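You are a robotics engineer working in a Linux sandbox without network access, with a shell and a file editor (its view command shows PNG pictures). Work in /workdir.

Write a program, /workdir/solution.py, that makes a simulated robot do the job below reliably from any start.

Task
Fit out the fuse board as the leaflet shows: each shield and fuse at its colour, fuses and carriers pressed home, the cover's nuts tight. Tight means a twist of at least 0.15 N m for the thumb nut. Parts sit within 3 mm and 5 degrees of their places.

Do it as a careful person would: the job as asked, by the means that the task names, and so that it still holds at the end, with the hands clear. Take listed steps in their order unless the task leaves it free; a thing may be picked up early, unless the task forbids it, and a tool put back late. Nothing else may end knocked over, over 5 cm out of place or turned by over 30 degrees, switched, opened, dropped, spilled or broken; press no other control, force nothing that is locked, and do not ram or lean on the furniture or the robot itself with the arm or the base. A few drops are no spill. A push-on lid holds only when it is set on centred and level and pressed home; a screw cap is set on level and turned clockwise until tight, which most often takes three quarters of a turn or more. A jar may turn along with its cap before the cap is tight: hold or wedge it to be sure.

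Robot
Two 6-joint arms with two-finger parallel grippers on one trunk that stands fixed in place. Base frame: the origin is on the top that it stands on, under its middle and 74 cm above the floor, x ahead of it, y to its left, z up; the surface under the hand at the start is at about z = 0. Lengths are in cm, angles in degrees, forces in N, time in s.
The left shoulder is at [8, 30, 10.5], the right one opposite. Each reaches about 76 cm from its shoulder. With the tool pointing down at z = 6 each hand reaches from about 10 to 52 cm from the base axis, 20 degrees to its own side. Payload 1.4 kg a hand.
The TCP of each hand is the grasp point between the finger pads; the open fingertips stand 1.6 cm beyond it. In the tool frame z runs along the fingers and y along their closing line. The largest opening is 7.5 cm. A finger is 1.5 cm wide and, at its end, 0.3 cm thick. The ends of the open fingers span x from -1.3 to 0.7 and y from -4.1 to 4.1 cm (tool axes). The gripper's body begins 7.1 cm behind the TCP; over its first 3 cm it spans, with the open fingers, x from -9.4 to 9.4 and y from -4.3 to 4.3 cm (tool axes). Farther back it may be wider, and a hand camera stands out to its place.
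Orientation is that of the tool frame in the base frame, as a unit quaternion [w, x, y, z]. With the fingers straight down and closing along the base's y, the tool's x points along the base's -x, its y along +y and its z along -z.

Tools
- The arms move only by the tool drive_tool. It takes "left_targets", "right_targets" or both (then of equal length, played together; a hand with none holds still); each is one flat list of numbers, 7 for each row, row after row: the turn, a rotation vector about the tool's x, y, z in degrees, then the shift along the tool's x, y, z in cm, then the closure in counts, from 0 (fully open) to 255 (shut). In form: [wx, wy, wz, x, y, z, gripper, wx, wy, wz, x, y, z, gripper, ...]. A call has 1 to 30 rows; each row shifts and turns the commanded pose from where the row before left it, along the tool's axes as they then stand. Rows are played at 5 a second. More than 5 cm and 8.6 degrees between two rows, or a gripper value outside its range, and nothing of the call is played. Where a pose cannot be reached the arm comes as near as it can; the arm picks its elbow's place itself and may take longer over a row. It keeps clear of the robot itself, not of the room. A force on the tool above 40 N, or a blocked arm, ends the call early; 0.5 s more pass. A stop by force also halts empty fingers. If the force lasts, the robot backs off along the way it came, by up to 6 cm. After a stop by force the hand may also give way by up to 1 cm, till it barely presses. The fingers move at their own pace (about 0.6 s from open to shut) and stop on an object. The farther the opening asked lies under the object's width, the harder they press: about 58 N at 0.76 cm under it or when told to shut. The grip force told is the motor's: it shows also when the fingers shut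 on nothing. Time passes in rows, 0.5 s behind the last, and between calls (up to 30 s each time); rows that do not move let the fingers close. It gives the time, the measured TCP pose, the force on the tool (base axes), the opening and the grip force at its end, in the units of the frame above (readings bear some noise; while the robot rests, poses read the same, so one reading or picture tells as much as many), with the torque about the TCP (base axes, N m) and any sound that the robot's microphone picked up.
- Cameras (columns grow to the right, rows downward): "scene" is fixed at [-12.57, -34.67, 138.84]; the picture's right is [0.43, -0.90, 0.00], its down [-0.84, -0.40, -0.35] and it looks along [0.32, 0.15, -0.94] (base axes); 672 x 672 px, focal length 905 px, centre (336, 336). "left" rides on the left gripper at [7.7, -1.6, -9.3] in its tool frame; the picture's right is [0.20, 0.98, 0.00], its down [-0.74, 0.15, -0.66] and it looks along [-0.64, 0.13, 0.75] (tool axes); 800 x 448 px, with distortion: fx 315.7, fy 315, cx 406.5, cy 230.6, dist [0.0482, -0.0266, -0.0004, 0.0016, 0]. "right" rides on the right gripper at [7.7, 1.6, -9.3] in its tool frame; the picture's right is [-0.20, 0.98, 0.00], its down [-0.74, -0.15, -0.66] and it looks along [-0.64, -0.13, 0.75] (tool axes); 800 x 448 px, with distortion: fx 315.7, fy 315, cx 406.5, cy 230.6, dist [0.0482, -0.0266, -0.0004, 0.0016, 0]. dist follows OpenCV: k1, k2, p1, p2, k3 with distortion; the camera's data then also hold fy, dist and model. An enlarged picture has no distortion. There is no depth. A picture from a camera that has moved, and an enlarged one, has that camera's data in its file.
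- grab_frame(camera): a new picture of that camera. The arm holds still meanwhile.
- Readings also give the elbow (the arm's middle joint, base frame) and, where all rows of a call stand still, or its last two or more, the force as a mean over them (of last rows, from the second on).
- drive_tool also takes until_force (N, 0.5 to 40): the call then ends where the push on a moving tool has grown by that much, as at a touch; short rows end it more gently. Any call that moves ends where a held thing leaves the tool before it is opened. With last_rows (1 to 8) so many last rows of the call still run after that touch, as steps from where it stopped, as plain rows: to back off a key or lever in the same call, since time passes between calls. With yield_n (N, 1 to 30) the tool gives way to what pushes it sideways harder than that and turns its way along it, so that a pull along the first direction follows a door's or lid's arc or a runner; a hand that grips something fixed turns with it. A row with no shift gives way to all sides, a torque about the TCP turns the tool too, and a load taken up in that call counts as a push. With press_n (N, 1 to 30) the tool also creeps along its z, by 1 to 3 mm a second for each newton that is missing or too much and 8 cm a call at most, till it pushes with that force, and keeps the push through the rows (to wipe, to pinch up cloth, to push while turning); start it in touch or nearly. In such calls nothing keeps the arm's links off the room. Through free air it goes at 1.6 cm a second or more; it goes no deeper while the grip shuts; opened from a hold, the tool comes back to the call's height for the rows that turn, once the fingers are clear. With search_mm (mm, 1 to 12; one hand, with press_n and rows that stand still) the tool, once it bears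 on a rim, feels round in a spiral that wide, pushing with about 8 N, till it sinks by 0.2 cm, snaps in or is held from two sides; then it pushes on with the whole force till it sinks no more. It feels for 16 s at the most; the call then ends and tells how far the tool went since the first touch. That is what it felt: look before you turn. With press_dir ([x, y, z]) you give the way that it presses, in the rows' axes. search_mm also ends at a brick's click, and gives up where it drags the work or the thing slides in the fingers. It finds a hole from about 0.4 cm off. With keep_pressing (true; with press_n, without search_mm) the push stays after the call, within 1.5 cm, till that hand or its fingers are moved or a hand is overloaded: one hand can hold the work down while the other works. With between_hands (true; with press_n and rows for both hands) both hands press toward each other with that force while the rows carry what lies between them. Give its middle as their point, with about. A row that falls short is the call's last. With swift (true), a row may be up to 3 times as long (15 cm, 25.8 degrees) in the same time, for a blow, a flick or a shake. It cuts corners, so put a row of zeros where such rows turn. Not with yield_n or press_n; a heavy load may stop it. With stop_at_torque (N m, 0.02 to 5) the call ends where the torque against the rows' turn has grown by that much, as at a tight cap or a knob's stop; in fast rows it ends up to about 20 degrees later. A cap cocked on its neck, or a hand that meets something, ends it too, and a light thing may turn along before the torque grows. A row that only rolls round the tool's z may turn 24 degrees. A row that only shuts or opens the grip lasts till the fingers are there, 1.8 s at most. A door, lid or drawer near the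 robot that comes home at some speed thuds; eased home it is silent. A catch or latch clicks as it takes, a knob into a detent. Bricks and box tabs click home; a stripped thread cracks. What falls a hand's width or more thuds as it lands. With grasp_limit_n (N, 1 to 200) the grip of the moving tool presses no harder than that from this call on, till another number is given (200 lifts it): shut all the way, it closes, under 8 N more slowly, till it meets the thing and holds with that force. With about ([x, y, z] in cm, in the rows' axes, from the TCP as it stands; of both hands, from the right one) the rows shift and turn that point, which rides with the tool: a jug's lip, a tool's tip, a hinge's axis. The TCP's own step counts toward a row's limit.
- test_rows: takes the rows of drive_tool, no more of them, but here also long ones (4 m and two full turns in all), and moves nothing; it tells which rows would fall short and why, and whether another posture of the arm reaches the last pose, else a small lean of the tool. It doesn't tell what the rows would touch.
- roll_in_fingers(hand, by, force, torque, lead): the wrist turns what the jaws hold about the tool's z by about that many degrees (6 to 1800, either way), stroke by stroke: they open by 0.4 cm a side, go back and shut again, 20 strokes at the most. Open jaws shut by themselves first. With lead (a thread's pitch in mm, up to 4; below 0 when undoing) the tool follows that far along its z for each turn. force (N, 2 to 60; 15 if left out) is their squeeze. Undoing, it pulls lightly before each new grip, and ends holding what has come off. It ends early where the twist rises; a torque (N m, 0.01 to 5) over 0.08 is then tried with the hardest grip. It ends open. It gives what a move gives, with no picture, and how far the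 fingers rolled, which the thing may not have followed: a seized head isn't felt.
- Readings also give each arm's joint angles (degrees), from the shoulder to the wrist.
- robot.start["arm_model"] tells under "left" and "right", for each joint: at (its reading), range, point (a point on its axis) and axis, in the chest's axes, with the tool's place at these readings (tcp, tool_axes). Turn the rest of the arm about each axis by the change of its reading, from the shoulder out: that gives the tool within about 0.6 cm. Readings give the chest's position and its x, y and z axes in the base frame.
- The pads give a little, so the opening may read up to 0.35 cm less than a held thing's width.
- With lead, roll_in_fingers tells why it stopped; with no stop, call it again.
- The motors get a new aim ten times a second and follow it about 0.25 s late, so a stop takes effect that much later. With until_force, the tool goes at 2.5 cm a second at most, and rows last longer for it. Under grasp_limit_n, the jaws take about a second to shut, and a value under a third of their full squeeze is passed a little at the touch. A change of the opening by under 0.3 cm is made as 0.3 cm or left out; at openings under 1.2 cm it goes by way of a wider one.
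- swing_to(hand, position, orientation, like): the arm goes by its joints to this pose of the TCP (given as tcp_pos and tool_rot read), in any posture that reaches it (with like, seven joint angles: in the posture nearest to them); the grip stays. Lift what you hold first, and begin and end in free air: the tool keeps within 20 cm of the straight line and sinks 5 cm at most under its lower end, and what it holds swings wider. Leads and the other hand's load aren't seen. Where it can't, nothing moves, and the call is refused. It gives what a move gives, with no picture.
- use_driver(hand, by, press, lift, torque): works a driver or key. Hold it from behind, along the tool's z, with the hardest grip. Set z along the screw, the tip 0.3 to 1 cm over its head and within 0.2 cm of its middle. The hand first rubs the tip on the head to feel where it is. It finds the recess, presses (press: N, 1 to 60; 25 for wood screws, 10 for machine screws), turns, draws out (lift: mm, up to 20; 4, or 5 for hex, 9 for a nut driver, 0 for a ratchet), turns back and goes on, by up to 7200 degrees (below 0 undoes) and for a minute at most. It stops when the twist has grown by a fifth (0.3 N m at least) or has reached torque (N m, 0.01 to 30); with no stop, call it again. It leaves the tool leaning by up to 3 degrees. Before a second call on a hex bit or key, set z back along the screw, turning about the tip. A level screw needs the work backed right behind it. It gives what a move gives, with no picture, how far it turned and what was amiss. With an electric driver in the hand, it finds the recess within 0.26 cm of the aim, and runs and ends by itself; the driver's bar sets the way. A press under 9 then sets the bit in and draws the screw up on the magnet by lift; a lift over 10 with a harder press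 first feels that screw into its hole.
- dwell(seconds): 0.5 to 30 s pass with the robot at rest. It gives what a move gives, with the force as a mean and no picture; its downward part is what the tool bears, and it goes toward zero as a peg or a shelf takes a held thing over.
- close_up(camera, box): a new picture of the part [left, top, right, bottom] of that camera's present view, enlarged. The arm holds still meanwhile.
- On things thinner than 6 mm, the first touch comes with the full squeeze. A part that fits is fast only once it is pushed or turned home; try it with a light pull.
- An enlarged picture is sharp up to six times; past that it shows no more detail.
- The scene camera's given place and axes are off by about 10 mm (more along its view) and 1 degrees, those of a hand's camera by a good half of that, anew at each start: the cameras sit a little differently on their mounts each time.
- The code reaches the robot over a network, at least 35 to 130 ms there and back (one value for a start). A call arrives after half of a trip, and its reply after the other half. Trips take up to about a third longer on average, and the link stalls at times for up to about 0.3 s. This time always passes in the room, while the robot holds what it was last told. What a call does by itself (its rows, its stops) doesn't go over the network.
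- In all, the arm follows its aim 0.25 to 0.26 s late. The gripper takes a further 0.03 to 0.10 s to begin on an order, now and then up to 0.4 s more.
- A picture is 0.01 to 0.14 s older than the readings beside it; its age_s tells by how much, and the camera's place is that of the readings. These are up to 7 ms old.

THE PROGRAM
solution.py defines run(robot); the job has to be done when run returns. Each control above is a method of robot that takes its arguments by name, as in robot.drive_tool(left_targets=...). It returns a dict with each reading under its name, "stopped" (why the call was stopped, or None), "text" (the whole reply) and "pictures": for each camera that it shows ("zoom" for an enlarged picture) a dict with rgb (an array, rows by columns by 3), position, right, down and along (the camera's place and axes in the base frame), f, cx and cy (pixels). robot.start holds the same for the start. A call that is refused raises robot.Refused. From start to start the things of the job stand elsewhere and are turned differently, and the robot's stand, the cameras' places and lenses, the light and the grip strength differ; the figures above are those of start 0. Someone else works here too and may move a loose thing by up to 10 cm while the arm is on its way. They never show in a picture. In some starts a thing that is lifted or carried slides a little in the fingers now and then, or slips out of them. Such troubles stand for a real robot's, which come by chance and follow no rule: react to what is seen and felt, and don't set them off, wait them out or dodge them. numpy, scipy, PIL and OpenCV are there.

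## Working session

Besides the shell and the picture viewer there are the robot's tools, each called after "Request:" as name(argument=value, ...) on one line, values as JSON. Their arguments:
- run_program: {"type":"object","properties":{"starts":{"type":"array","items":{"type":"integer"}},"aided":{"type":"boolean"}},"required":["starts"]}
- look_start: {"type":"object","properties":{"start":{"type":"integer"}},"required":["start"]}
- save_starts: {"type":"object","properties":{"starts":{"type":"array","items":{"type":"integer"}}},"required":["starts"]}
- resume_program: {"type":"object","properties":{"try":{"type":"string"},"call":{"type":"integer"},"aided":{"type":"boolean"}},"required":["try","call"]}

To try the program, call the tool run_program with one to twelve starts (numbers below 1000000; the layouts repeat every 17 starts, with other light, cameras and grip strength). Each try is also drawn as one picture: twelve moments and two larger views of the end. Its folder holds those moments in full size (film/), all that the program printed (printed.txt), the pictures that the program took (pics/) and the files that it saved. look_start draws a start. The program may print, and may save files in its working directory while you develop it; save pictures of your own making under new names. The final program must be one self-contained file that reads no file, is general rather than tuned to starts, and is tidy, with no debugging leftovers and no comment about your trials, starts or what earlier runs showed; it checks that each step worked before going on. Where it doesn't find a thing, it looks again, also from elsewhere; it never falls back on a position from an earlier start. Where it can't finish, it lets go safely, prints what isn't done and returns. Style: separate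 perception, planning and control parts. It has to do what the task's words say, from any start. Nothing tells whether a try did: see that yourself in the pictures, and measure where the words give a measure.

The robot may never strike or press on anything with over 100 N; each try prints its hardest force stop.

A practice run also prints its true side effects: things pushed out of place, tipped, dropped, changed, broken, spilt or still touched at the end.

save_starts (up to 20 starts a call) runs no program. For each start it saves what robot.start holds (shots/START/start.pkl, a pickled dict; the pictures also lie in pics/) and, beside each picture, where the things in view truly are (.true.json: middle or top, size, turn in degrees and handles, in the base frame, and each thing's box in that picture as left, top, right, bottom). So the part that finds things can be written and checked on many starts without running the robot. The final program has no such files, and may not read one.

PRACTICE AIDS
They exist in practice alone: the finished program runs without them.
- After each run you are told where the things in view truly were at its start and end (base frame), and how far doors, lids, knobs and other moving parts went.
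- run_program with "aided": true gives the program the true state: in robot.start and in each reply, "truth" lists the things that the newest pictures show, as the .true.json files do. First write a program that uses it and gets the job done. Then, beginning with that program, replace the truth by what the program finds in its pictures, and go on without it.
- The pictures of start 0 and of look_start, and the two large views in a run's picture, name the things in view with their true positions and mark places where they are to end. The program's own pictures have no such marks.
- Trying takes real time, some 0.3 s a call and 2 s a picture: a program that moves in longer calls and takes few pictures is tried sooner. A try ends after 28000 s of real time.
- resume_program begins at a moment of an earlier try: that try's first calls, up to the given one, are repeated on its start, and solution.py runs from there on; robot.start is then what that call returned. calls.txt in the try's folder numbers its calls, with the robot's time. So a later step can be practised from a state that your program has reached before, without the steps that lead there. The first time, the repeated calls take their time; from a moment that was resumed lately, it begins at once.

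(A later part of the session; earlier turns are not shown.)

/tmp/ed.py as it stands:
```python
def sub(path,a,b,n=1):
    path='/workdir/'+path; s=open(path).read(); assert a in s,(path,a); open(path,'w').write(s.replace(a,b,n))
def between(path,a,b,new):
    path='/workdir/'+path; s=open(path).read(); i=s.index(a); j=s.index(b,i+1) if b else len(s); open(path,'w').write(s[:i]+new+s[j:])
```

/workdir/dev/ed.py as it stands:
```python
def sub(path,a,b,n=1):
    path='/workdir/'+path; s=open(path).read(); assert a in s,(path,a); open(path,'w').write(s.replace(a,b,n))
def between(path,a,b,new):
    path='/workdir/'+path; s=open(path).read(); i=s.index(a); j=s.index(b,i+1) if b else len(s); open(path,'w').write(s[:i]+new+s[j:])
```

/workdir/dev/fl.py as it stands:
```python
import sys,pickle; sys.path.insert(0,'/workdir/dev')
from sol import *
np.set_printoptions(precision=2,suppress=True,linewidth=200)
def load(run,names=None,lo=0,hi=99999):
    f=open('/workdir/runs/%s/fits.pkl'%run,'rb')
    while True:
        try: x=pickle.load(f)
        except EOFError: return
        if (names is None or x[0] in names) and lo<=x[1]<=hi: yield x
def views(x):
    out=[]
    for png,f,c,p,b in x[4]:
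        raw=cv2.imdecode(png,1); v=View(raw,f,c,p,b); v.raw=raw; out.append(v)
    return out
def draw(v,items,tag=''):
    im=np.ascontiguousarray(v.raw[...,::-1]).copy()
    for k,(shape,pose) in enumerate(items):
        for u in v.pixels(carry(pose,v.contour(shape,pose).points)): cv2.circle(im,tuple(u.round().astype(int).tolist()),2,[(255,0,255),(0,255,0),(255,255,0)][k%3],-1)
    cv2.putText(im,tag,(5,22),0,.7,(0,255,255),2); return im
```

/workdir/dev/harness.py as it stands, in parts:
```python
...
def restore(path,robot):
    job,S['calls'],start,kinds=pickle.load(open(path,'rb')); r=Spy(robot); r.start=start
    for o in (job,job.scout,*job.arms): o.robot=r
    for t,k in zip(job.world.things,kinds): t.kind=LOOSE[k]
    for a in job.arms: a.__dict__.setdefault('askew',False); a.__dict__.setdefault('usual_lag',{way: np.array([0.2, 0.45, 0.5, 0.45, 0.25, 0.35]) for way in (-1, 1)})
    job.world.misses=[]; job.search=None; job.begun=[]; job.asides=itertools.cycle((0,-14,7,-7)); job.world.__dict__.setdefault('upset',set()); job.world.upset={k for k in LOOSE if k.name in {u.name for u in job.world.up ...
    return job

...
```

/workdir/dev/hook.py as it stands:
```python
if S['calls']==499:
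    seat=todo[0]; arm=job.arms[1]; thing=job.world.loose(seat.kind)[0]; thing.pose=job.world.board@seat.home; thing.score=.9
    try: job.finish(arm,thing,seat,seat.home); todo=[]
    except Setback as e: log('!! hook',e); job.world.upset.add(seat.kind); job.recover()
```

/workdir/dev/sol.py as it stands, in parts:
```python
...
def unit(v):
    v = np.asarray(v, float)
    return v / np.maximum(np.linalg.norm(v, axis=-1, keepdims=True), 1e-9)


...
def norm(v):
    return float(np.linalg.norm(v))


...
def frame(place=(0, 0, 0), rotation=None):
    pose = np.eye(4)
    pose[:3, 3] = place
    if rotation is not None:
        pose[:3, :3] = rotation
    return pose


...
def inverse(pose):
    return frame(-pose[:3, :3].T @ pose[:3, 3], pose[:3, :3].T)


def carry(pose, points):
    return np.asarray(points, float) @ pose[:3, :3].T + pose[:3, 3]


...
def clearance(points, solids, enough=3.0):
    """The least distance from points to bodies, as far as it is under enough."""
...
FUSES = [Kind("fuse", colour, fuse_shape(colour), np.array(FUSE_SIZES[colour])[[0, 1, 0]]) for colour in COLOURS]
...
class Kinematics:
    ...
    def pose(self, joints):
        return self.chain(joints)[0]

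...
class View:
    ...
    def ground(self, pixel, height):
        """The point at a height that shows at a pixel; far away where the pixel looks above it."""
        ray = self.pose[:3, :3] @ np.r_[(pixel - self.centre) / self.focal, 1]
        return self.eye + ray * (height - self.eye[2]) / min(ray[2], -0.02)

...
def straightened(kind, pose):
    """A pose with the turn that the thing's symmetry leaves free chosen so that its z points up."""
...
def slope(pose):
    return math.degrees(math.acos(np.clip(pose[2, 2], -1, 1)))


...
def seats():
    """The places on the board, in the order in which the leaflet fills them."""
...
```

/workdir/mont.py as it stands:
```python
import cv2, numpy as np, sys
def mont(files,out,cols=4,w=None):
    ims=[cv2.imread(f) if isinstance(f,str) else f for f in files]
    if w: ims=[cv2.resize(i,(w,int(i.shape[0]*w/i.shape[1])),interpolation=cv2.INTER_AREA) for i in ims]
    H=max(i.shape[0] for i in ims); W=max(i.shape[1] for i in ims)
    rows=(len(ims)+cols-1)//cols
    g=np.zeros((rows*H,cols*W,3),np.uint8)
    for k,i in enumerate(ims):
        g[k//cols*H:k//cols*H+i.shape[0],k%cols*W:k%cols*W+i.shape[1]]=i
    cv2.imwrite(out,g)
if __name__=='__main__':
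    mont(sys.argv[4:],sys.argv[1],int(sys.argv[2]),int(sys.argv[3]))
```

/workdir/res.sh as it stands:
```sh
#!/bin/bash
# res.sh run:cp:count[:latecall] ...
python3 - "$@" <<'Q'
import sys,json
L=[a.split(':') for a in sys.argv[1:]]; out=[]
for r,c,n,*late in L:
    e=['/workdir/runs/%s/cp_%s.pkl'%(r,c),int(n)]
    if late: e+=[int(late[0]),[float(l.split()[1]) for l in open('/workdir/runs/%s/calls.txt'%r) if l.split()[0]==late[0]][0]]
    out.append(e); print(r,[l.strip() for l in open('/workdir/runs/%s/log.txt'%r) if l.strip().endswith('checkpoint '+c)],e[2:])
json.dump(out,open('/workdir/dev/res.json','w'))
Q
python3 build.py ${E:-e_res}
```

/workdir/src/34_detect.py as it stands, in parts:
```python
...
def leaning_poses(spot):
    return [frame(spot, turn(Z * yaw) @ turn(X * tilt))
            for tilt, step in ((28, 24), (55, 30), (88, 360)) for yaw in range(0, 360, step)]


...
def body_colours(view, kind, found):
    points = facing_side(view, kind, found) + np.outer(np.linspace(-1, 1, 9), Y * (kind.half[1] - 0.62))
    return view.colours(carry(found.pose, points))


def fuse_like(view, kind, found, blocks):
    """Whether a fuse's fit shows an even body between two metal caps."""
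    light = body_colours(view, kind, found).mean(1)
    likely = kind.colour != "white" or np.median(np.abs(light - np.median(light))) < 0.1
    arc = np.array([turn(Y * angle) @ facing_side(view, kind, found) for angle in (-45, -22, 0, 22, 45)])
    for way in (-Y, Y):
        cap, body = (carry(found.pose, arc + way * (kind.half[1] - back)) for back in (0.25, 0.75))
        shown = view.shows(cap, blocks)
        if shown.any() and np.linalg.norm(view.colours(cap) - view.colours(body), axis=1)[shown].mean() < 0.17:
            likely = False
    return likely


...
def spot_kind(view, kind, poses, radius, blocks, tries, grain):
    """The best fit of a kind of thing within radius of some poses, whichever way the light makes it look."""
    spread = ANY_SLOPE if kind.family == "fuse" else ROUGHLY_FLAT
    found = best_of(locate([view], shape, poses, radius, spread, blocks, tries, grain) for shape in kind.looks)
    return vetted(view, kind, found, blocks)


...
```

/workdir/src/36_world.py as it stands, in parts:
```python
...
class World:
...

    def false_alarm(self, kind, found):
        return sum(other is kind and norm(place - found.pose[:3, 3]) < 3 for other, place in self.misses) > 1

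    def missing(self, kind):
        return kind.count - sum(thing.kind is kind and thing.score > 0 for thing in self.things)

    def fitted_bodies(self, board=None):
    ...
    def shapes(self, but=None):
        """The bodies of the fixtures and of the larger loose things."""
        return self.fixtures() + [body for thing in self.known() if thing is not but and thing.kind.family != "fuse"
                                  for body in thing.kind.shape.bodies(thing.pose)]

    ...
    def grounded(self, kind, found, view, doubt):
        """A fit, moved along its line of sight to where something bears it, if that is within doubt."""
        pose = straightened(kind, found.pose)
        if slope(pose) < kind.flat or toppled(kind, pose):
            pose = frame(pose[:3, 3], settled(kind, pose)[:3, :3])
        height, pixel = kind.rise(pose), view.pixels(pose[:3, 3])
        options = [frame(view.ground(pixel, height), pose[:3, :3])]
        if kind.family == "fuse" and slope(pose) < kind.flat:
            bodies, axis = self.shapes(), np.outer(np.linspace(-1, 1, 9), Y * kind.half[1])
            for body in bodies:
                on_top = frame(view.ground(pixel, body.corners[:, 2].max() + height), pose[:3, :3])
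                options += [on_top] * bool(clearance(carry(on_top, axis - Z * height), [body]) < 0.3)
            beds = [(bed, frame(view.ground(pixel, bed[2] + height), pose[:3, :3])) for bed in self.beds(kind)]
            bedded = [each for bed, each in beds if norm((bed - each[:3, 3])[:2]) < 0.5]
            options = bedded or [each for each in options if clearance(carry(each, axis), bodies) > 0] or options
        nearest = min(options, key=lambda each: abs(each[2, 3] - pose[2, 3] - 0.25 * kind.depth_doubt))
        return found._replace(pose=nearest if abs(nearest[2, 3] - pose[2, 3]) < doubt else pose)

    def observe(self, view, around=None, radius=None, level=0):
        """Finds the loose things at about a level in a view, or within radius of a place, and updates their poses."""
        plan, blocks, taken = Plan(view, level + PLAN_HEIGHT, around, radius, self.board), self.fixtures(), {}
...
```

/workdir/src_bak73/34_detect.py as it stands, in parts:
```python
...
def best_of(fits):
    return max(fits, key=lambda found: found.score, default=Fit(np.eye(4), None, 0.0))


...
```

```bash
cd /workdir && cut -c1-190 runs/075_start152/log.txt | grep -v " board r\| board l\|observe [0-9.]*s *$" | tail -32; python3 mont.py v/a.png 3 640 $(ls runs/075_start152/dbg/* | grep -E "/07[0-9][0-9]_.*thing")
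```

```text
[707]    choose white fuse [13.09  0.75 -0.33] left cost 1.9 open 2.5 skew -10 lean 20 relay
[711]    observe 0.2s white fuse [13.1, 0.7, -0.3] 0.20
[712]    thing l 0.84 [13.55 -0.18 -1.37] slope 58.6 yaw 28.9 white fuse -> [13.9  -0.49 -1.05] 58 -157 0.73
[713]    choose white fuse [13.9  -0.49 -1.05] left cost 1.6 open 2.2 skew 0 lean 27 relay
[718]    thing l 0.73 [14.39 -1.33 -2.19] slope 53.7 yaw -156.9 white fuse -> [13.9  -0.49 -1.05] 58 -157 0.73
[718] !! Trying again: the white fuse isn't where it was
[726]    observe 3.2s white fuse [25.6, -30.1, 7.9] 0.59
[728]    choose white fuse [ 25.59 -30.11   7.88] right cost 0.7 open 2.2 skew 0 lean 4 relay
[733]    thing r 0.83 [ 25.8  -30.17   7.42] slope 59.0 yaw -149.0 white fuse -> [ 25.59 -30.11   7.88] 56 -149 0.59
[733] !! Trying again: the white fuse isn't where it was
[738]    observe 2.6s white fuse [30.1, -25.7, 7.2] 0.82
[740]    choose white fuse [ 30.12 -25.68   7.25] right cost 1.1 open 2.2 skew 0 lean 13 relay
[747]    thing r 0.78 [ 28.87 -24.79   6.88] slope 59.9 yaw 126.8 white fuse -> [ 30.17 -25.54   7.01] 65 134 0.67
[750]    thing r 0.83 [ 30.52 -25.69   6.9 ] slope 4.5 yaw 82.2 white fuse -> [ 30.79 -25.55   6.44] 0 80 0.80
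[753]    thing r 0.69 [ 31.63 -25.66   6.45] slope 5.5 yaw 84.1 white fuse -> [ 31.69 -25.68   6.45] 0 85 0.49
[755]    thing r 0.69 [ 30.32 -25.31   6.28] slope 0.5 yaw 86.0 white fuse -> [ 31.69 -25.68   6.45] 0 85 0.49
[755] !! Trying again: the white fuse has gone
[756] !! Trying again: the white fuse can't be found
[767]    observe 2.7s white fuse [24.8, -31.1, 7.9] 0.64
[771]    choose white fuse [ 24.77 -31.13   7.95] right cost 0.6 open 2.2 skew 0 lean 2 relay
[776]    thing r 0.80 [ 25.69 -31.15   6.51] slope 60.3 yaw 61.8 white fuse -> [ 25.69 -31.15   6.51] 60 62 0.80
[779]    thing r 0.81 [ 25.3  -31.93   6.35] slope 59.3 yaw 58.0 white fuse -> [ 25.69 -31.15   6.51] 60 62 0.80
[779] !! Trying again: the white fuse has gone
[784]    observe 2.0s white fuse [30.4, -25.6, 6.9] 0.82
[785]    choose white fuse [ 30.6  -25.76   6.98] right cost 0.4 open 3.9 skew 0 lean 0 relay
[792]    thing r 0.91 [ 30.6  -25.21   6.92] slope 30.9 yaw 87.4 white fuse -> [ 30.6  -25.21   6.92] 30 85 0.91
[792]    choose white fuse [ 30.6  -25.21   6.92] right cost 1.5 open 1.6 skew 0 lean 0 relay
[799]    thing r 0.87 [ 30.27 -25.33   7.08] slope 24.9 yaw 87.4 white fuse -> [ 30.27 -25.33   7.08] 25 88 0.87
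[802]    thing r 0.87 [ 30.22 -25.43   6.92] slope 23.5 yaw 88.1 white fuse -> [ 30.22 -25.43   6.92] 23 88 0.87
[808]    shut  z 8.56 F [-0.76 -0.56  0.18] w 0.5
[820]    lower 1.24 z 2.20 F [-0.1  2.   8. ] w 0.5
[822] !! Stopped the white fuse couldn't be fitted
```

View /workdir/v/a.png

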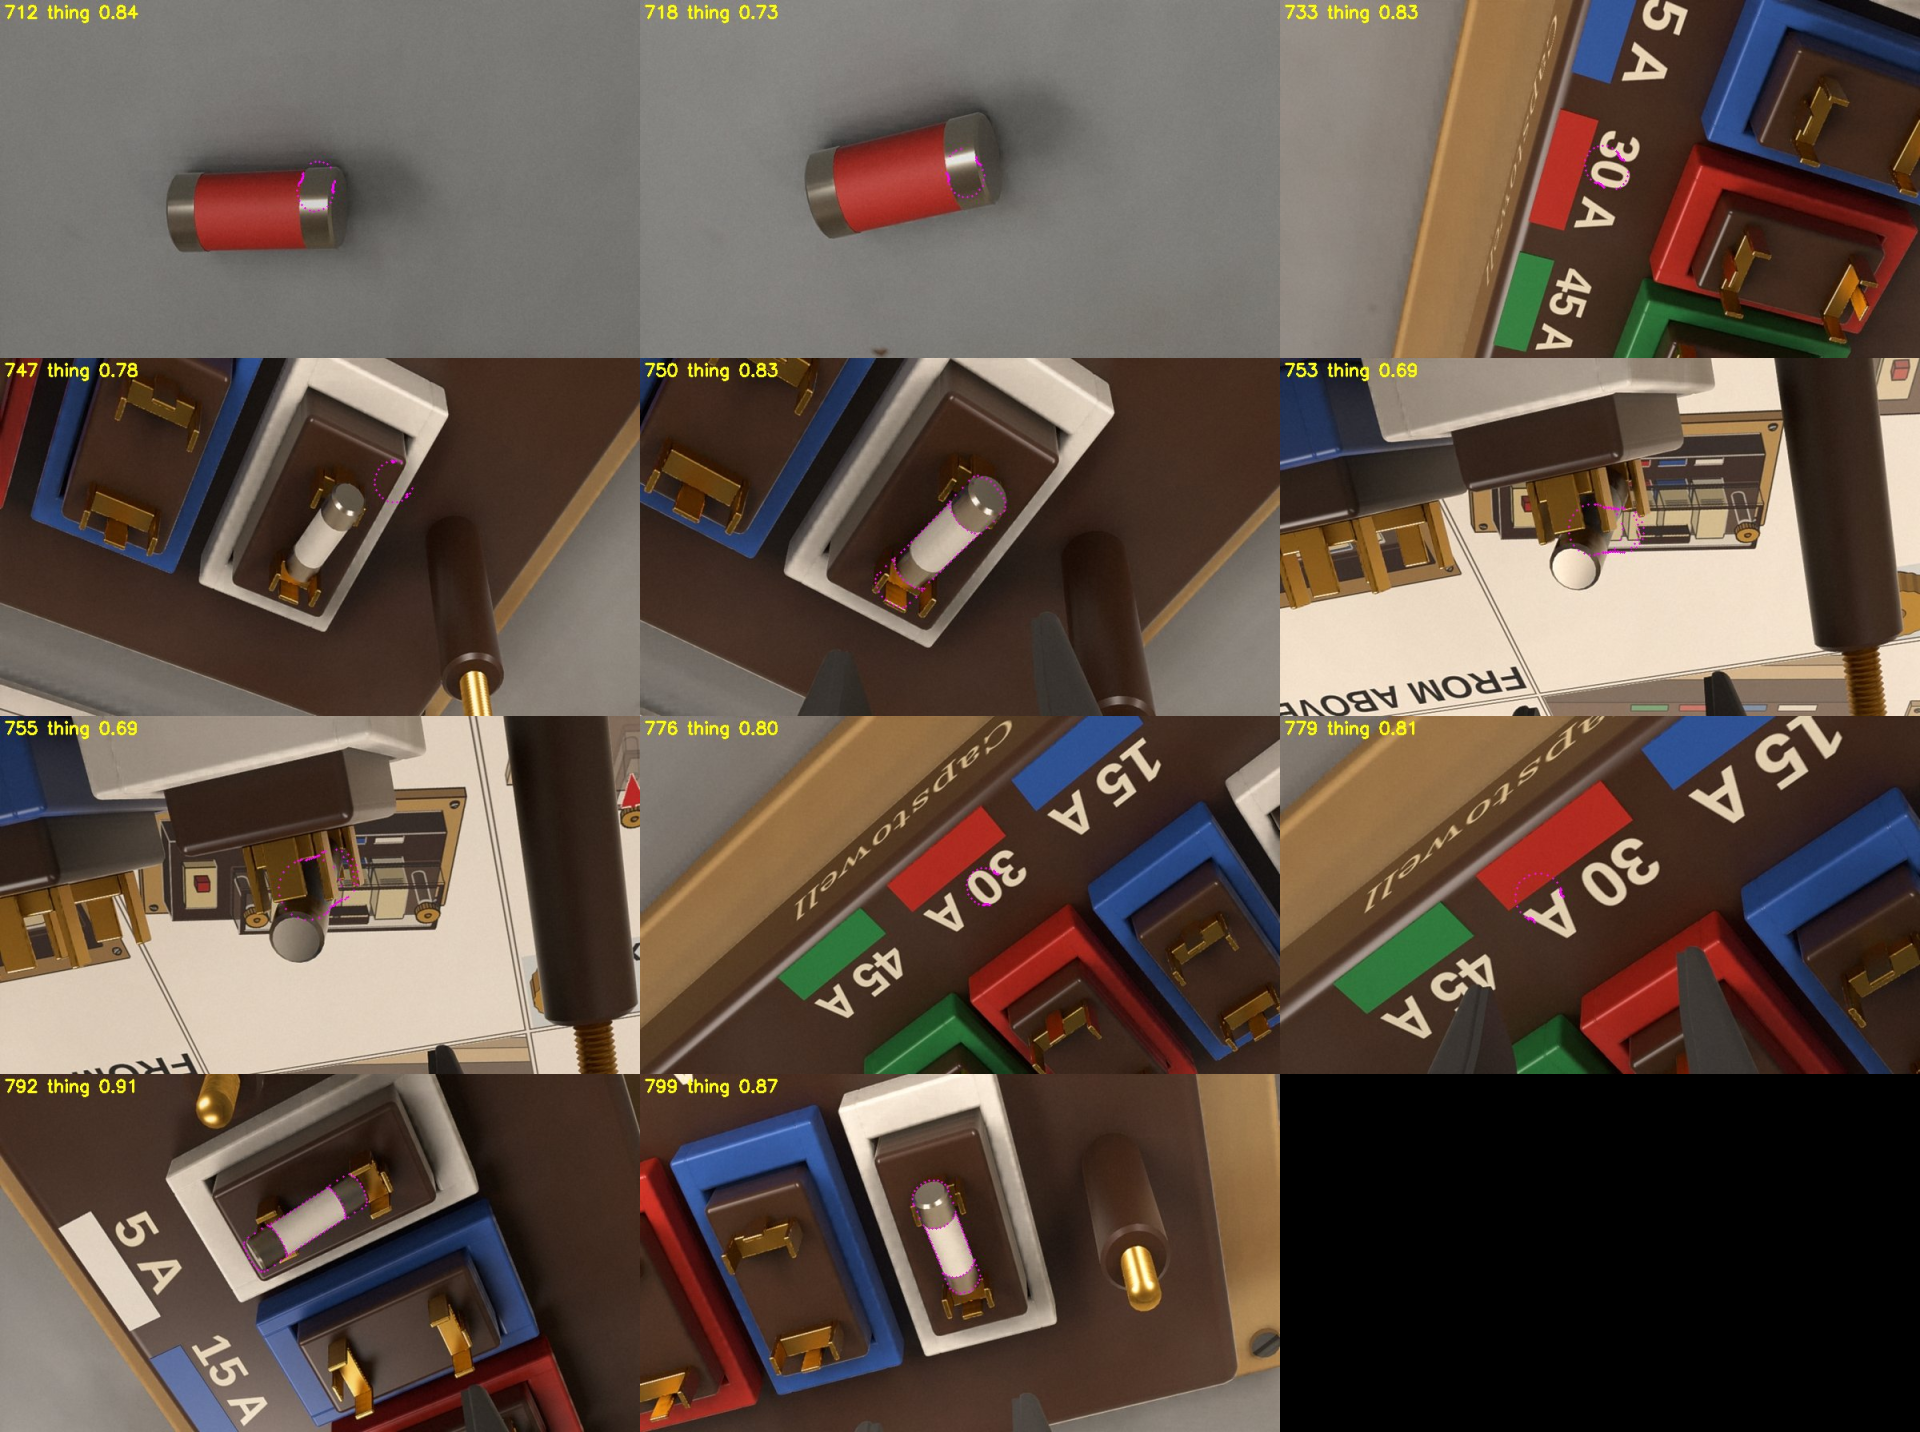

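```bash
cd /workdir && sed -n 188,253p src/34_detect.py; ls dev/ | tr '\n' ' '
```

```text
    return vetted(view, kind, best_of(fits), blocks)


def identify(view, kind, spot, level, blocks, upset=False):
    """The best fit of a kind of thing that lies near a spot, at about a level, and that may have been upset."""
    search, fuse = SEARCHES[kind.family], kind.family == "fuse"
    spot = spot * (1, 1, 0) if kind is BOARD else view.ground(view.pixels(spot), level + kind.height)
    found = spot_kind(view, kind, lying_poses(kind, spot), search.radius, blocks, 2, search.grain)
    if fuse and found.score < 0.75 and (kind.colour != "white" or view.scale(spot) > 18):
        poses = leaning_poses(spot + unit(view.eye - spot) * 0.6)
        found = best_of([found, spot_kind(view, kind, poses, search.radius, blocks, 3, search.grain)])
    for falls, good in ((kind.falls, 1.0), (kind.leans, 0.8)):
        if upset and falls and found.score < good:
            found = best_of([found, spot_upset(view, kind, falls, spot, level, blocks)])
    return found


def spot_fallen_cover(view, lost, blocks):
    """The best fit of the cover where it has come down on the board or against it from a pose."""
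    poses = [frame((*lost[:2, 3], height), turn(Z * (bearing(lost[:3, 0]) + yaw)) @ turn(Y * dip) @ turn(X * tilt))
             for height, dip in ((9, 0), (11.5, 0), (5.5, 0), (6.5, -22), (6.5, 22))
             for yaw in range(-18, 19, 6) for tilt in range(-36, 37, 18)]
    return locate([view], COVER.shape, poses, 7, spread_of(1, 1, 1, 10, 7, 6), blocks, 10, 0.25)


def detect(plan, kind, blocks, taken=(), expected=(), upset=False):
    """Fits of a kind of thing wherever its colour shows in a plan or it is expected, the best first.

    Blocks are bodies that hide it; taken are bodies whose colour is already accounted for.
    """
    search, view, fits = SEARCHES[kind.family], plan.view, []
    spots = plan.spots(kind.colour, search.size, search.least, 200)
    for spot in [*spots[view.shows(spots, list(blocks) + list(taken))][:kind.count + 7], *expected]:
        if all(norm(spot[:2] - found.pose[:2, 3]) > kind.half[:2].min() for found in fits):
            found = identify(view, kind, spot, plan.height - PLAN_HEIGHT, blocks, upset)
            found = found._replace(score=found.score * ramp(view.share(kind.shape, found.pose, blocks), 0.1, 0.4))
            if found.score > search.enough:
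                fits.append(found)
    fits.sort(key=lambda found: -found.score)
    return [found for k, found in enumerate(fits)
            if all(norm(found.pose[:2, 3] - other.pose[:2, 3]) > kind.half[:2].min() for other in fits[:k])]


def find_board(views, guess, doubt, blocks):
    """The board's fit in views from a hand, where the guess is about doubt cm off."""
    spread = spread_of(0.8, 0.8, 0.8, 2.5, 2.5, 2.5) * doubt ** 2
    found = fit(views, BOARD.shape, guess, spread, 0.3, blocks)
    if found.score < 0.55 or doubt > 1:
        poses = [stepped(guess, (0, 0, z * doubt, 0, 0, yaw * doubt))
                 for z in (-1, -0.5, 0, 0.5, 1) for yaw in (-1.5, 0, 1.5)]
        found = best_of([found, locate(views, BOARD.shape, poses, 2 * doubt, spread, blocks, 5, 0.25)])
    nudges = [np.eye(6)[axis] * size * sign for sign in (-1, 1)
              for axis, size in ((0, 0.7), (0, 1.5), (1, 0.6), (2, 1.2), (4, 3), (5, 3))]
    return climb(views, BOARD.shape, found, nudges, spread, blocks, 0.82)


def sight_board(views):
    return best_of(found for view in views for found in detect(Plan(view, 3.5), BOARD, []))


def sight_leaflet(views, board):
    """The leaflet stands somewhere behind the board and faces the robot."""
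    poses = [upright((58, board[1, 3] + aside, 0), yaw) for yaw in range(-120, -59, 4) for aside in (-20, 0, 20)]
    spread, blocks = spread_of(2, 2, 0.3, 1, 1, 4), BOARD.shape.bodies(board)
    return best_of(locate([view], LEAFLET.shape, poses, 13, spread, blocks, 4, 0.6) for view in views)

__pycache__ ba.pkl ba.py ba2.pkl base.py boardfit.py caps.py caps2.py chk.py clipfit.py data.py e_1.py e_10.py e_11.py e_2.py e_20.py e_21.py e_22.py e_23.py e_3.py e_4.py e_5.py e_6.py e_7.py e_8.py e_9.py e_drop.py e_fault.py e_full.py e_res.py e_survey.py ed.py edge0.py fingerfit.py fingerfit2.py fl.py fusefits.pkl harness.py hollow_t.py hook.py kcal.py kcal2.py kin0.py kobs.pkl lagdata.py lageval.py partfit.py r_cover.py r_fuse.py r_gamma.py r_look.py r_nut.py r_parts.py r_rest.py r_rest2.py refine.py res.json rough.py sol.py sol_old.py t1.py t2.py t3.py t40.py t41.py t42.py t43.py t44.py t45.py t46.py t47.py t48.py t49.py t50.py t_b2.py t_b3.py t_b4.py t_board.py t_body.py t_clip.py t_e.py t_fstat.py t_guard.py t_h.py t_leaf.py t_nut.py t_p2.py t_pale.py t_parts.py t_parts2.py t_plan.py t_pole.py t_route.py t_s.py t_s2.py t_world.py topple_t.py ws.py 
```

```bash
cd /workdir && cat > dev/t51.py <<'E'
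import sys,glob,os; sys.path.insert(0,'/workdir/dev')
from fl import *
A=[]
for d in sorted(glob.glob('/workdir/runs/06[5-9]*')+glob.glob('/workdir/runs/07*')):
    if not os.path.exists(d+'/fits.pkl'): continue
    for x in load(os.path.basename(d),['thing']):
        if 'fuse' in str(x[3]):
            eye=x[4][0][3][:3,3]; a=np.degrees(np.arccos(abs(unit(carry(inverse(x[5].pose),eye))[1])))
            A.append(a)
            if a<32: print(d[-12:],x[1],x[3],'%.0f'%a,'score %.2f'%x[5].score,x[5].pose[:3,3],'slope %.0f'%slope(straightened(FUSES[0],x[5].pose)))
print(len(A),np.percentile(A,[1,5,10,50]))
E
timeout 500 python3 dev/t51.py
```

```text
069_start124 353 white fuse 28 score 0.88 [26.07  1.83  1.51] slope 3
069_start124 356 white fuse 29 score 0.87 [26.04  1.83  1.47] slope 3
069_start126 478 blue fuse 3 score 0.77 [ 16.6  -13.11   1.  ] slope 47
070_start131 452 white fuse 20 score 0.72 [32.03  7.44  5.53] slope 55
070_start131 469 white fuse 17 score 0.61 [28.06  3.23  4.39] slope 57
071_start141 384 white fuse 28 score 0.84 [26.15  1.65  1.45] slope 3
071_start141 388 white fuse 29 score 0.83 [26.16  1.66  1.39] slope 3
071_start141 392 white fuse 28 score 0.86 [26.13  1.67  1.45] slope 3
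071_start141 483 white fuse 31 score 0.93 [26.56  1.66  1.41] slope 0
071_start141 561 white fuse 22 score 0.91 [ 14.28 -57.02   0.43] slope 2
071_start141 852 white fuse 7 score 0.55 [ 28.06 -28.64   5.53] slope 64
071_start141 863 white fuse 16 score 0.55 [ 27.19 -33.08   9.07] slope 50
071_start141 926 white fuse 24 score 0.29 [ 37.75 -48.04   0.62] slope 30
074_start149 433 blue fuse 28 score 0.88 [10.56 -7.98  0.68] slope 0
075_start152 510 white fuse 24 score 0.42 [29.41 -3.22  0.39] slope 57
075_start152 604 white fuse 11 score 0.66 [ 15.06 -20.86   0.8 ] slope 55
075_start152 712 white fuse 6 score 0.84 [13.55 -0.18 -1.37] slope 59
075_start152 718 white fuse 4 score 0.73 [14.39 -1.33 -2.19] slope 54
075_start152 733 white fuse 5 score 0.83 [ 25.8  -30.17   7.42] slope 59
075_start152 747 white fuse 1 score 0.78 [ 28.87 -24.79   6.88] slope 60
075_start152 753 white fuse 11 score 0.69 [ 31.63 -25.66   6.45] slope 6
075_start152 755 white fuse 9 score 0.69 [ 30.32 -25.31   6.28] slope 1
075_start152 776 white fuse 3 score 0.80 [ 25.69 -31.15   6.51] slope 60
075_start152 779 white fuse 3 score 0.81 [ 25.3  -31.93   6.35] slope 58
660 [ 6.18 39.22 49.24 82.51]
```

```bash
cd /workdir && cat > /tmp/e.py <<'E'
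import sys; sys.path.insert(0,'/workdir/dev')
from ed import *
sub('src/34_detect.py','''def fuse_like(view, kind, found, blocks):
    """Whether a fuse's fit shows an even body between two metal caps."""
    light = body_colours(view, kind, found).mean(1)
    likely = kind.colour != "white" or np.median(np.abs(light - np.median(light))) < 0.1
''','''def end_on(view, pose):
    """Whether a fuse points at the camera, so that any round spot would pass for it."""
    return abs(unit(view.eye - pose[:3, 3]) @ pose[:3, 1]) > 0.94


def fuse_like(view, kind, found, blocks):
    """Whether a fuse's fit shows an even body between two metal caps."""
    light = body_colours(view, kind, found).mean(1)
    even = kind.colour != "white" or np.median(np.abs(light - np.median(light))) < 0.1
    likely = even and not end_on(view, found.pose)
''')
sub('src/34_detect.py','''        poses = leaning_poses(spot + unit(view.eye - spot) * 0.6)
''','''        poses = [pose for pose in leaning_poses(spot + unit(view.eye - spot) * 0.6) if not end_on(view, pose)]
''')
E
python3 /tmp/e.py; sed -i "s/S\['calls'\]==499/499<=S['calls']<=502/" dev/hook.py; ./res.sh 074_start152:greenshield:1:499 074_start152:greenshield:1
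```

```text
074_start152 ['[408] checkpoint greenshield'] [499, 568.4]
074_start152 ['[408] checkpoint greenshield'] []
```

Request:
resume_program(try="074_start152", call=499, aided=true)

```text
start 152: the program ran to its end; ended at 1309 s after 571 calls; force stops 0; side effects: none; picture: runs/076_start152/film.png
truly, at the start (base frame, cm): white fuse shield middle [51.6, 3.0, 0.5], turned 85.0 degrees; blue fuse shield middle [37.9, -13.6, 0.5], turned -110.0 degrees; red fuse shield middle [36.1, 13.2, 0.5], turned -10.0 degrees; green fuse shield middle [38.1, -3.8, 0.5], turned -77.0 degrees; fuse cover middle [55.1, -55.4, 2.6], turned -18.0 degrees; white cartridge fuse middle [30.8, 0.4, 0.3], turned 161.0 degrees; blue cartridge fuse middle [17.0, -20.5, 0.5], turned -32.0 degrees; red cartridge fuse middle [13.7, -0.2, 0.6], turned -37.0 degrees; green cartridge fuse middle [32.1, -1.9, 0.8], turned -22.0 degrees; fuse carrier middle [11.8, -46.1, 1.6], turned 88.0 degrees; fuse carrier middle [34.6, -53.8, 1.6], turned 104.0 degrees; fuse carrier middle [41.4, -53.2, 1.6], turned -18.0 degrees; fuse carrier middle [8.0, -59.8, 1.6], turned -144.0 degrees; thumb nut middle [38.7, 20.2, 0.7], turned 167.0 degrees; thumb nut middle [16.6, 15.2, 0.7], turned 16.0 degrees; fuse board leaflet middle [52.9, -23.2, 13.3], turned -89.0 degrees
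truly, at the end (base frame, cm): white fuse shield middle [32.5, -24.9, 4.7], turned -90.0 degrees; blue fuse shield middle [32.5, -28.3, 4.7], turned 90.0 degrees; red fuse shield middle [32.5, -31.7, 4.7], turned 90.0 degrees; green fuse shield middle [32.6, -35.1, 4.7], turned 90.0 degrees; fuse cover middle [55.1, -55.4, 2.6], turned -18.0 degrees; white cartridge fuse middle [32.1, -25.0, 6.7], turned 139.0 degrees; blue cartridge fuse middle [17.0, -20.5, 0.5], turned -32.0 degrees; red cartridge fuse middle [13.7, -0.2, 0.6], turned -37.0 degrees; green cartridge fuse middle [32.1, -1.9, 0.8], turned -22.0 degrees; fuse carrier middle [11.8, -46.1, 1.6], turned 88.0 degrees; fuse carrier middle [28.0, -50.5, 1.6], turned 108.0 degrees; fuse carrier middle [41.4, -53.2, 1.6], turned -18.0 degrees; fuse carrier middle [8.0, -59.8, 1.6], turned -144.0 degrees; thumb nut middle [38.7, 20.2, 0.7], turned 167.0 degrees; thumb nut middle [16.6, 15.2, 0.7], turned 16.0 degrees; large burner cap middle [21.5, 83.0, 0.6], turned -90.0 degrees
['[602] !! Trying again: the right arm stopped: stopped in row 5 (right hand): the held thin', '[636] !! Trying again: the white fuse has gone', "[828] !! Trying again: the white fuse isn't where it was", "[834] !! Trying again: the white fuse can't be found", "[867] !! Trying again: the white fuse isn't where it was", "[972] !! Trying again: the white fuse isn't where it was", "[1068] !! Trying again: the white fuse isn't where it was", "[1068] !! Stopped the white fuse couldn't be fitted"]
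```

```bash
cd /workdir; cut -c1-190 runs/076_start152/log.txt | grep -v " board r\| board l\|observe [0-9.]*s *$\|   seated" | head -75
```

```text
[507]    press  z 8.07 F [ 1.13  0.81 20.54] w 0.0
[508]    press  z 7.80 F [ 1.88  0.73 24.12] w 0.0
[509]    press  z 8.41 F [ 0.58 -0.18  4.47] w 0.0
[514] >> seated white fuse [ -0.    -0.36   0.16 -26.6   -0.75  -3.55] [([32.2, -24.9, 6.6], -125.0, 115, [5.8, 7.4])]
[520]    press  z 7.88 F [ 0.37  0.72 25.3 ] w 0.0
[521]    press  z 7.84 F [ 0.43  1.14 29.72] w 0.0
[522]    press  z 8.55 F [-0.24 -0.37  6.07] w 0.0
[527] >> seated white fuse [ -0.    -0.36   0.16 -26.23  -0.53  -2.52] [([32.2, -24.9, 6.6], -124.0, 115, [5.8, 7.4])]
[533]    press  z 7.90 F [ 2.24  1.23 23.63] w 0.0
[534]    press  z 7.77 F [ 0.02 -0.04 32.19] w 0.0
[535]    press  z 8.51 F [ 0.79 -0.44  8.5 ] w 0.0
[540] >> seated white fuse [ -0.    -0.36   0.16 -26.33  -0.59  -2.76] [([32.2, -24.9, 6.6], -124.0, 116, [5.8, 7.4])]
[540] !! hook the white fuse isn't home
[541] == white fuse t 619
[541]    choose white fuse [ 30.47 -25.36   6.61] right cost 1.4 open 2.2 skew 0 lean 1 relay
[549]    thing r 0.87 [ 30.22 -25.37   7.1 ] slope 24.9 yaw -92.4 white fuse -> [ 30.22 -25.37   7.1 ] 25 -92 0.87
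[552]    thing r 0.88 [ 30.17 -25.44   6.95] slope 24.0 yaw -92.0 white fuse -> [ 30.17 -25.44   6.95] 24 -92 0.88
[557]    shut  z 8.60 F [-0.06 -0.16  0.09] w 0.47
[558]    .. drive_tool sound: None stopped: stopped in row 3 (right hand): the held thing left the tool; the commanded pose is now the measured one [0.2, -0.1, -0.6] [-0.8, -0.6, -2.0]
[558] !! Trying again: the right arm stopped: stopped in row 3 (right hand): the held thing left the tool; the commanded pose is now the measured one
[565]    observe 0.3s white fuse [42.1, -44.7, 0.3] 0.66
[568] !! Trying again: no hand can take the white fuse
[578]    observe 1.9s white fuse [30.5, -25.6, 7.0] 0.77
[578]    observe 1.9s white fuse [29.7, -26.4, 8.3] 0.70
[579]    choose white fuse [ 29.72 -26.36   8.3 ] right cost 0.1 open 3.9 skew 0 lean 0 relay
[586]    thing r 0.88 [ 30.43 -25.7    7.13] slope 19.8 yaw 91.3 white fuse -> [ 30.43 -25.7    7.13] 20 91 0.88
[586]    choose white fuse [ 30.43 -25.7    7.13] right cost 0.8 open 2.2 skew 0 lean 0 relay
[593]    thing r 0.87 [ 30.34 -25.34   7.16] slope 19.0 yaw 88.7 white fuse -> [ 30.34 -25.34   7.16] 19 88 0.87
[595]    thing r 0.87 [ 30.24 -25.29   7.07] slope 18.4 yaw 88.2 white fuse -> [ 30.24 -25.29   7.07] 18 88 0.87
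[601]    shut  z 8.59 F [ 0.24 -0.26  0.43] w 0.47
[602]    .. drive_tool sound: None stopped: stopped in row 5 (right hand): the held thing left the tool; the commanded pose is now the measured one [0.8, -0.2, 0.0] [0.3, 0.4, -0.4]
[602] !! Trying again: the right arm stopped: stopped in row 5 (right hand): the held thing left the tool; the commanded pose is now the measured one
[621]    observe 2.0s white fuse [29.8, -26.0, 7.6] 0.79
[623]    choose white fuse [ 29.84 -25.96   7.57] right cost 1.1 open 2.2 skew 0 lean 18 relay
[630]    thing r 0.81 [ 30.05 -25.41   7.13] slope 27.4 yaw 81.3 white fuse -> [ 30.05 -25.41   7.13] 27 80 0.81
[633]    thing r 0.90 [ 30.05 -25.34   6.93] slope 26.7 yaw 80.2 white fuse -> [ 30.05 -25.34   6.93] 27 80 0.90
[636]    thing r 0.89 [ 30.04 -25.34   6.93] slope 26.5 yaw 80.1 white fuse -> [ 30.05 -25.34   6.93] 27 80 0.90
[636] !! Trying again: the white fuse has gone
[750]    observe 1.1s nut [37.3, 19.8, 0.7] 0.95
[819]    observe 2.2s white fuse [24.5, -24.8, 9.8] 0.74
[823]    choose white fuse [ 24.52 -24.78   9.79] right cost 0.2 open 3.9 skew 0 lean 5 relay
[828]    thing r 0.73 [ 23.5  -24.33   8.79] slope 0.9 yaw -1.5 white fuse -> [ 24.52 -24.78   9.79] 0 -2 0.74
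[828] !! Trying again: the white fuse isn't where it was
[834] !! Trying again: the white fuse can't be found
[850]    observe 1.8s white fuse [30.4, -25.6, 6.8] 0.87
[850]    observe 1.6s white fuse [29.7, -26.1, 7.7] 0.76
[852]    choose white fuse [ 29.75 -26.07   7.75] right cost 1.8 open 2.5 skew 10 lean 17 relay
[859]    thing r 0.83 [ 30.09 -25.44   7.09] slope 27.4 yaw 82.3 white fuse -> [ 30.09 -25.44   7.09] 27 81 0.83
[860]    choose white fuse [ 30.09 -25.44   7.09] right cost 2.0 open 2.2 skew 0 lean 33 relay
[867]    thing r 0.87 [ 30.1  -25.39   6.97] slope 26.5 yaw 80.6 white fuse -> [ 30.09 -25.44   7.09] 27 81 0.83
[867] !! Trying again: the white fuse isn't where it was
[964]    observe 1.3s white fuse [34.3, -48.7, 0.3] 0.69
[964]    choose white fuse [ 34.33 -48.7    0.32] right cost 4.5 open 3.3 skew 0 lean 10 direct
[972]    thing r 0.45 [ 35.53 -46.99   0.8 ] slope 31.4 yaw -6.2 white fuse -> [ 34.33 -48.7    0.32] 0 80 0.69
[972] !! Trying again: the white fuse isn't where it was
[990]    observe 0.0s nut [37.2, 19.9, 0.7] 0.88
[1059]    observe 2.7s white fuse [24.5, -24.9, 9.8] 0.83
[1060]    observe 2.4s white fuse [23.9, -26.4, 12.4] 0.87
[1063]    choose white fuse [ 23.9  -26.39  12.44] right cost 0.6 open 3.9 skew 0 lean 15 relay
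[1068]    thing r 0.53 [ 22.07 -25.17  14.8 ] slope 25.0 yaw 162.8 white fuse -> [ 23.9  -26.39  12.44] 0 -1 0.87
[1068] !! Trying again: the white fuse isn't where it was
[1068] !! Stopped the white fuse couldn't be fitted
```

```bash
cd /workdir && cat src/20_shape.py | sed -n 1,84p; sed -n 1,19p src/22_things.py; sed -n 155,200p src/22_things.py; grep -n "def clearance" -A12 src/10_geometry.py
```

```text
# ======================================================================================
# Models: the shapes of the things and of the hand, and the arm's kinematics
# ======================================================================================

ANY = (0, 0, 0)
EDGE, PAINT, FLANK = 0, 1, 2
Outline = namedtuple("Outline", "index points outward")


class Shape:
    """A thing as a camera sees it: samples along its edges, and the bodies that it is made of.

    A sample knows the normals of the two faces that meet in it, how round the edge is there, and
    which way the colour changes from the outside to the inside (ANY where that isn't known).
    """

    def __init__(self):
        self.solids = []
        self.table = np.zeros((0, 18))

    def add(self, points, along, face, side, radius, style, step, weight=1.0):
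        parts = [(along, 3), (face, 3), (side, 3), (unit(step), 3), (radius, 1), (style, 1), (weight, 1)]
        columns = [np.broadcast_to(np.asarray(value, float), (len(points), width)) for value, width in parts]
        self.table = np.vstack([self.table, np.hstack([points] + columns)])
        self.points, self.along, self.face, self.side, self.step = np.split(self.table[:, :15], 5, axis=1)
        self.radius, self.style, self.weight = self.table[:, 15:].T

    def edge(self, start, end, face, side, count, step, radius=0.0, style=EDGE, weight=1.0):
        along = unit(np.subtract(end, start))
        points = np.linspace(start + along * 0.1, end - along * 0.1, count)
        self.add(points, along, face, side, radius, style, step, weight)

    def patch(self, low, high, z, counts, step, facing=1):
        """A level rectangle that is painted on a face or, facing inward (-1), cut out of it."""
        for y, side in ((low[1], -Y), (high[1], Y)):
            self.edge((low[0], y, z), (high[0], y, z), Z, side * facing, counts[0], step, style=PAINT)
        for x, side in ((low[0], -X), (high[0], X)):
            self.edge((x, low[1], z), (x, high[1], z), Z, side * facing, counts[1], step, style=PAINT)

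    def box(self, low, high, counts, step, radius=0.0, foot=True, solid=True, weight=1.0):
        low, high = np.array(low, float), np.array(high, float)
        if solid:
            self.solids.append(Solid.box(low + 0.25 * radius, high - 0.25 * radius))
        half, axes = (high - low) / 2 - radius, np.eye(3)
        for k, first, second in itertools.product(range(3), (-1, 1), (-1, 1)):
            face, side = axes[(k + 1) % 3] * first, axes[(k + 2) % 3] * second
            if counts[k] and (foot or (face + side)[2] >= 0):
                middle, reach = (low + high) / 2 + (face + side) * half, axes[k] * half
                self.edge(middle - reach, middle + reach, face, side, counts[k], step, radius, EDGE, weight)

    def rim(self, centre, axis, size, count, step, radius=0.0, style=EDGE, facing=1, weight=1.0):
        spokes = circle(axis, count)
        points = centre + spokes * (size - radius * facing) - axis * radius
        self.add(points, np.cross(axis, spokes), axis, spokes * facing, radius, style, step, weight)

    def band(self, centre, axis, size, count, step):
        """A line round a rod where its colour changes."""
        spokes = circle(axis, count)
        self.add(centre + spokes * size, np.cross(axis, spokes), spokes, axis, 0, PAINT, step)

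    def rod(self, start, end, size, count, step, weight=1.0):
        self.edge(start, end, ANY, ANY, count, step, size, FLANK, weight)
        self.edge(end, start, ANY, ANY, count, step, size, FLANK, weight)
        self.solids.append(Solid.rod(start, end, size))

    def outline(self, eye):
        """The samples that show as a contour from an eye, given in the shape's own frame."""
        sight = unit(eye - self.points)
        on_face, on_side = dot(sight, self.face), dot(sight, self.side)
        outward = unit(np.cross(self.along, sight))
        lean = np.where(self.style == PAINT, dot(outward, self.side), dot(outward, self.face + self.side))
        outward *= np.where((self.style != FLANK) & (lean < 0), -1, 1)[:, None]
        back = sight - self.along * dot(sight, self.along)[:, None]
        share = np.clip(self.radius / norm(eye) / np.maximum(np.linalg.norm(back, axis=1), 0.05), 0, 0.9)[:, None]
        points = self.points + self.radius[:, None] * (outward * np.sqrt(1 - share ** 2) + unit(back) * share)
        contour = (np.maximum(on_face, on_side) > 0.05) & (np.minimum(on_face, on_side) <= 0)
        index = np.flatnonzero(np.select([self.style == EDGE, self.style == PAINT], [contour, on_face > 0.1], True))
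        index = index[~hidden(self.solids, eye, points[index] + outward[index] * 0.03, -0.02)]
        return Outline(index, points[index], outward[index])

    def bodies(self, pose):
        return [solid.at(pose) for solid in self.solids]


COLOURS = ("white", "blue", "red", "green")
TINTS = {"white": (1, 1, 1), "blue": (-0.5, -0.3, 0.8), "red": (0.8, -0.45, -0.4), "green": (-0.6, 0.7, -0.3),
         "cream": (0.6, 0.55, -0.3), "brass": (0.5, 0.1, -0.85), "wood": (0.5, 0.0, -0.85), "dark": (-1, -1, -1)}

# The board's frame: the origin on the table under the middle of the slots, x from white to green.
SLOT_PITCH = 3.4
BOARD_TOP = 4.2
PEDESTAL_TOP = 5.9
STUD_X = 8.3
PILLAR_TOP = 8.63
STUD_TOP = 10.14
CLIP_FLOOR = 6.12
CARRIER_LEVEL = 6.8
COVER_LEVEL = 8.3
NUT_LEVEL = 9.82
THREAD = 0.48    # how far a nut is screwed down from where its thread takes

SHIELD_HALF = np.array([1.45, 2.65, 0.5])
class Kind:
    """One sort of thing: its shape, its colour, and how high its middle is when it lies on the table."""

    def __init__(self, family, colour, shape, half, count=1):
        self.family, self.colour, self.shape, self.half, self.count = family, colour, shape, np.array(half), count
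        self.looks = [shape] + ([nut_shape(glaring=True)] if family == "nut" else [])
        self.toppled_shape = toppled_nut_shape() if family == "nut" else shape
        self.falls, self.leans = FALLS.get(family, []), LEANS.get(family, [])
        self.name = "%s %s" % (colour, family) if family in ("shield", "fuse") else family
        self.height = 0.0 if family in ("board", "leaflet") else self.half[2]
        self.depth_doubt = 0.7 if family in ("fuse", "nut") else 0    # the height of small things can't be told so well
        self.flat = 10 if self.depth_doubt else math.degrees(0.38 / self.half.max())    # passes for level
        self.solids = shape.solids if family in ("board", "leaflet", "shield") else [Solid.box(-self.half, self.half)]
        self.hull = Solid.box(-self.half - 0.2, self.half + 0.2)
        if family == "cover":
            self.solids = [Solid.box(-self.half, (*self.half[:2], COVER_PLATE))] + shape.solids

    def rise(self, rotation):
        """How far the middle is above the lowest point when the thing is turned so."""
        return self.half @ np.abs(rotation[2, :3])


BOARD = Kind("board", "brown", board_shape(), (14.5, 7.5, 5))
LEAFLET = Kind("leaflet", "white", leaflet_shape(), (21, 9.65, 13))
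REST = Kind("rest", "wood", rest_shape(), REST_HALF)
SHIELDS = [Kind("shield", colour, shield_shape(colour), SHIELD_HALF) for colour in COLOURS]
FUSES = [Kind("fuse", colour, fuse_shape(colour), np.array(FUSE_SIZES[colour])[[0, 1, 0]]) for colour in COLOURS]
CARRIER = Kind("carrier", "cream", carrier_shape(), CARRIER_HALF, 4)
COVER = Kind("cover", "dark", cover_shape(), COVER_HALF)
NUT = Kind("nut", "brass", nut_shape(), NUT_HALF, 2)
LOOSE = [REST, COVER, CARRIER, *SHIELDS, NUT, *FUSES]


# A finger in the tool frame, from its tip back: z, x of its front edge, x of its back edge, thickness.
FINGER = np.array([(1.62, 0.71, -0.65, 0.3), (-1.19, 0.7, -2.85, 0.77), (-4.5, 0.76, -5.4, 2.13),
                   (-7.1, 0.76, -7.4, 2.13)])
FINGERTIP = FINGER[0, 0]
WIDEST = 7.5


@lru_cache(64)
def finger_shape(opening):
    shape, step = Shape(), TINTS["dark"]
    for sign in (-1, 1):
        def at(x, thickness, z):
            return np.array([x, sign * (opening / 2 + thickness), z])
153:def clearance(points, solids, enough=3.0):
154-    """The least distance from points to bodies, as far as it is under enough."""
155-    least = enough
156-    for solid in solids:
157-        near = points[np.abs(points - solid.middle).max(1) < solid.radius + enough]
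158-        if len(near):
159-            least = min(least, solid.depths(near).min())
160-    return least
161-
```

```bash
cd /workdir && cat > /tmp/e.py <<'E'
import sys; sys.path.insert(0,'/workdir/dev')
from ed import *
sub('src/34_detect.py','''    even = kind.colour != "white" or np.median(np.abs(light - np.median(light))) < 0.1
    likely = even and not end_on(view, found.pose)
''','''    likely = kind.colour != "white" or np.median(np.abs(light - np.median(light))) < 0.1
''')
sub('src/34_detect.py','''        found = best_of([found, spot_kind(view, kind, poses, search.radius, blocks, 3, search.grain)])
''','''        leaning = spot_kind(view, kind, poses, search.radius, blocks, 3, search.grain)
        found = found if end_on(view, leaning.pose) else best_of([found, leaning])
''')
sub('src/36_world.py','''            options = bedded or [each for each in options if clearance(carry(each, axis), bodies) > 0] or options
''','''            options = bedded or [each for each in options if clearance(carry(each, axis), bodies) > 0] or options
        elif kind.family == "fuse" and pose[2, 3] > height + doubt:    # it leans, with its lower end on something
            bodies, end = self.shapes(), np.array([(0, -np.sign(pose[2, 1]) * kind.half[1], -kind.height)])
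            sunk = [frame(view.ground(pixel, pose[2, 3] - drop), pose[:3, :3]) for drop in np.arange(-0.2, doubt, 0.1)]
            options += [each for each in sunk if clearance(carry(each, end), bodies) < 0.05][:1]
''')
E
python3 /tmp/e.py; python3 build.py e_res; cat > dev/t52.py <<'E'
import sys; sys.path.insert(0,'/workdir/dev')
from fl import *
import harness
job=harness.restore('/workdir/runs/074_start152/cp_greenshield.pkl',type('R',(),dict(start={},Refused=Exception)))
for x in load('076_start152',['thing']):
    v=views(x)[0]; f=job.world.grounded(FUSES[0],x[5],v,1.0)
    print(x[1],x[5].pose[:3,3],'->',f.pose[:3,3],'%.0f'%slope(f.pose),end_on(v,x[5].pose),fuse_like(v,FUSES[0],x[5],x[6]))
print(carry(job.world.board,seats()[4].home[:3,3]))
E
cd /tmp && python3 /workdir/dev/t52.py
```

```text
549 [ 30.22 -25.37   7.1 ] -> [ 30.42 -25.44   6.6 ] 25 False True
552 [ 30.17 -25.44   6.95] -> [ 30.33 -25.49   6.65] 24 False True
586 [ 30.43 -25.7    7.13] -> [ 30.61 -25.44   6.53] 20 False True
593 [ 30.34 -25.34   7.16] -> [ 30.6  -25.39   6.56] 19 False True
595 [ 30.24 -25.29   7.07] -> [ 30.58 -25.38   6.47] 18 False True
630 [ 30.05 -25.41   7.13] -> [ 30.4  -25.5    6.63] 27 False True
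633 [ 30.05 -25.34   6.93] -> [ 30.32 -25.44   6.63] 27 False True
636 [ 30.04 -25.34   6.93] -> [ 30.33 -25.45   6.63] 26 True True
828 [ 23.5  -24.33   8.79] -> [ 23.5  -24.33   8.79] 0 False False
859 [ 30.09 -25.44   7.09] -> [ 30.37 -25.44   6.69] 27 False True
867 [ 30.1  -25.39   6.97] -> [ 30.4  -25.47   6.67] 26 True True
972 [ 35.53 -46.99   0.8 ] -> [ 35.54 -46.96   0.87] 31 False True
1068 [ 22.07 -25.17  14.8 ] -> [ 22.07 -25.17  14.8 ] 25 False False
[ 30.84 -25.37   6.44]
```

```bash
cd /workdir && cat > /tmp/e.py <<'E'
import sys; sys.path.insert(0,'/workdir/dev')
from ed import *
sub('src/36_world.py','''    def false_alarm(self, kind, found):
        return sum(other is kind and norm(place - found.pose[:3, 3]) < 3 for other, place in self.misses) > 1
''','''    def false_alarm(self, kind, found):
        """Whether a fit hangs in the air, or is where close looks have shown nothing."""
        spot, most = found.pose[:3, 3], kind.half.max() + 2.5
        afloat = spot[2] > most and clearance(spot[None], self.shapes(), most + 1) > most
        return afloat or sum(other is kind and norm(place - spot) < 3 for other, place in self.misses) > 1
''')
E
python3 /tmp/e.py; ./res.sh 074_start152:greenshield:1:499 074_start152:greenshield:1
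```

```text
074_start152 ['[408] checkpoint greenshield'] [499, 568.4]
074_start152 ['[408] checkpoint greenshield'] []
```

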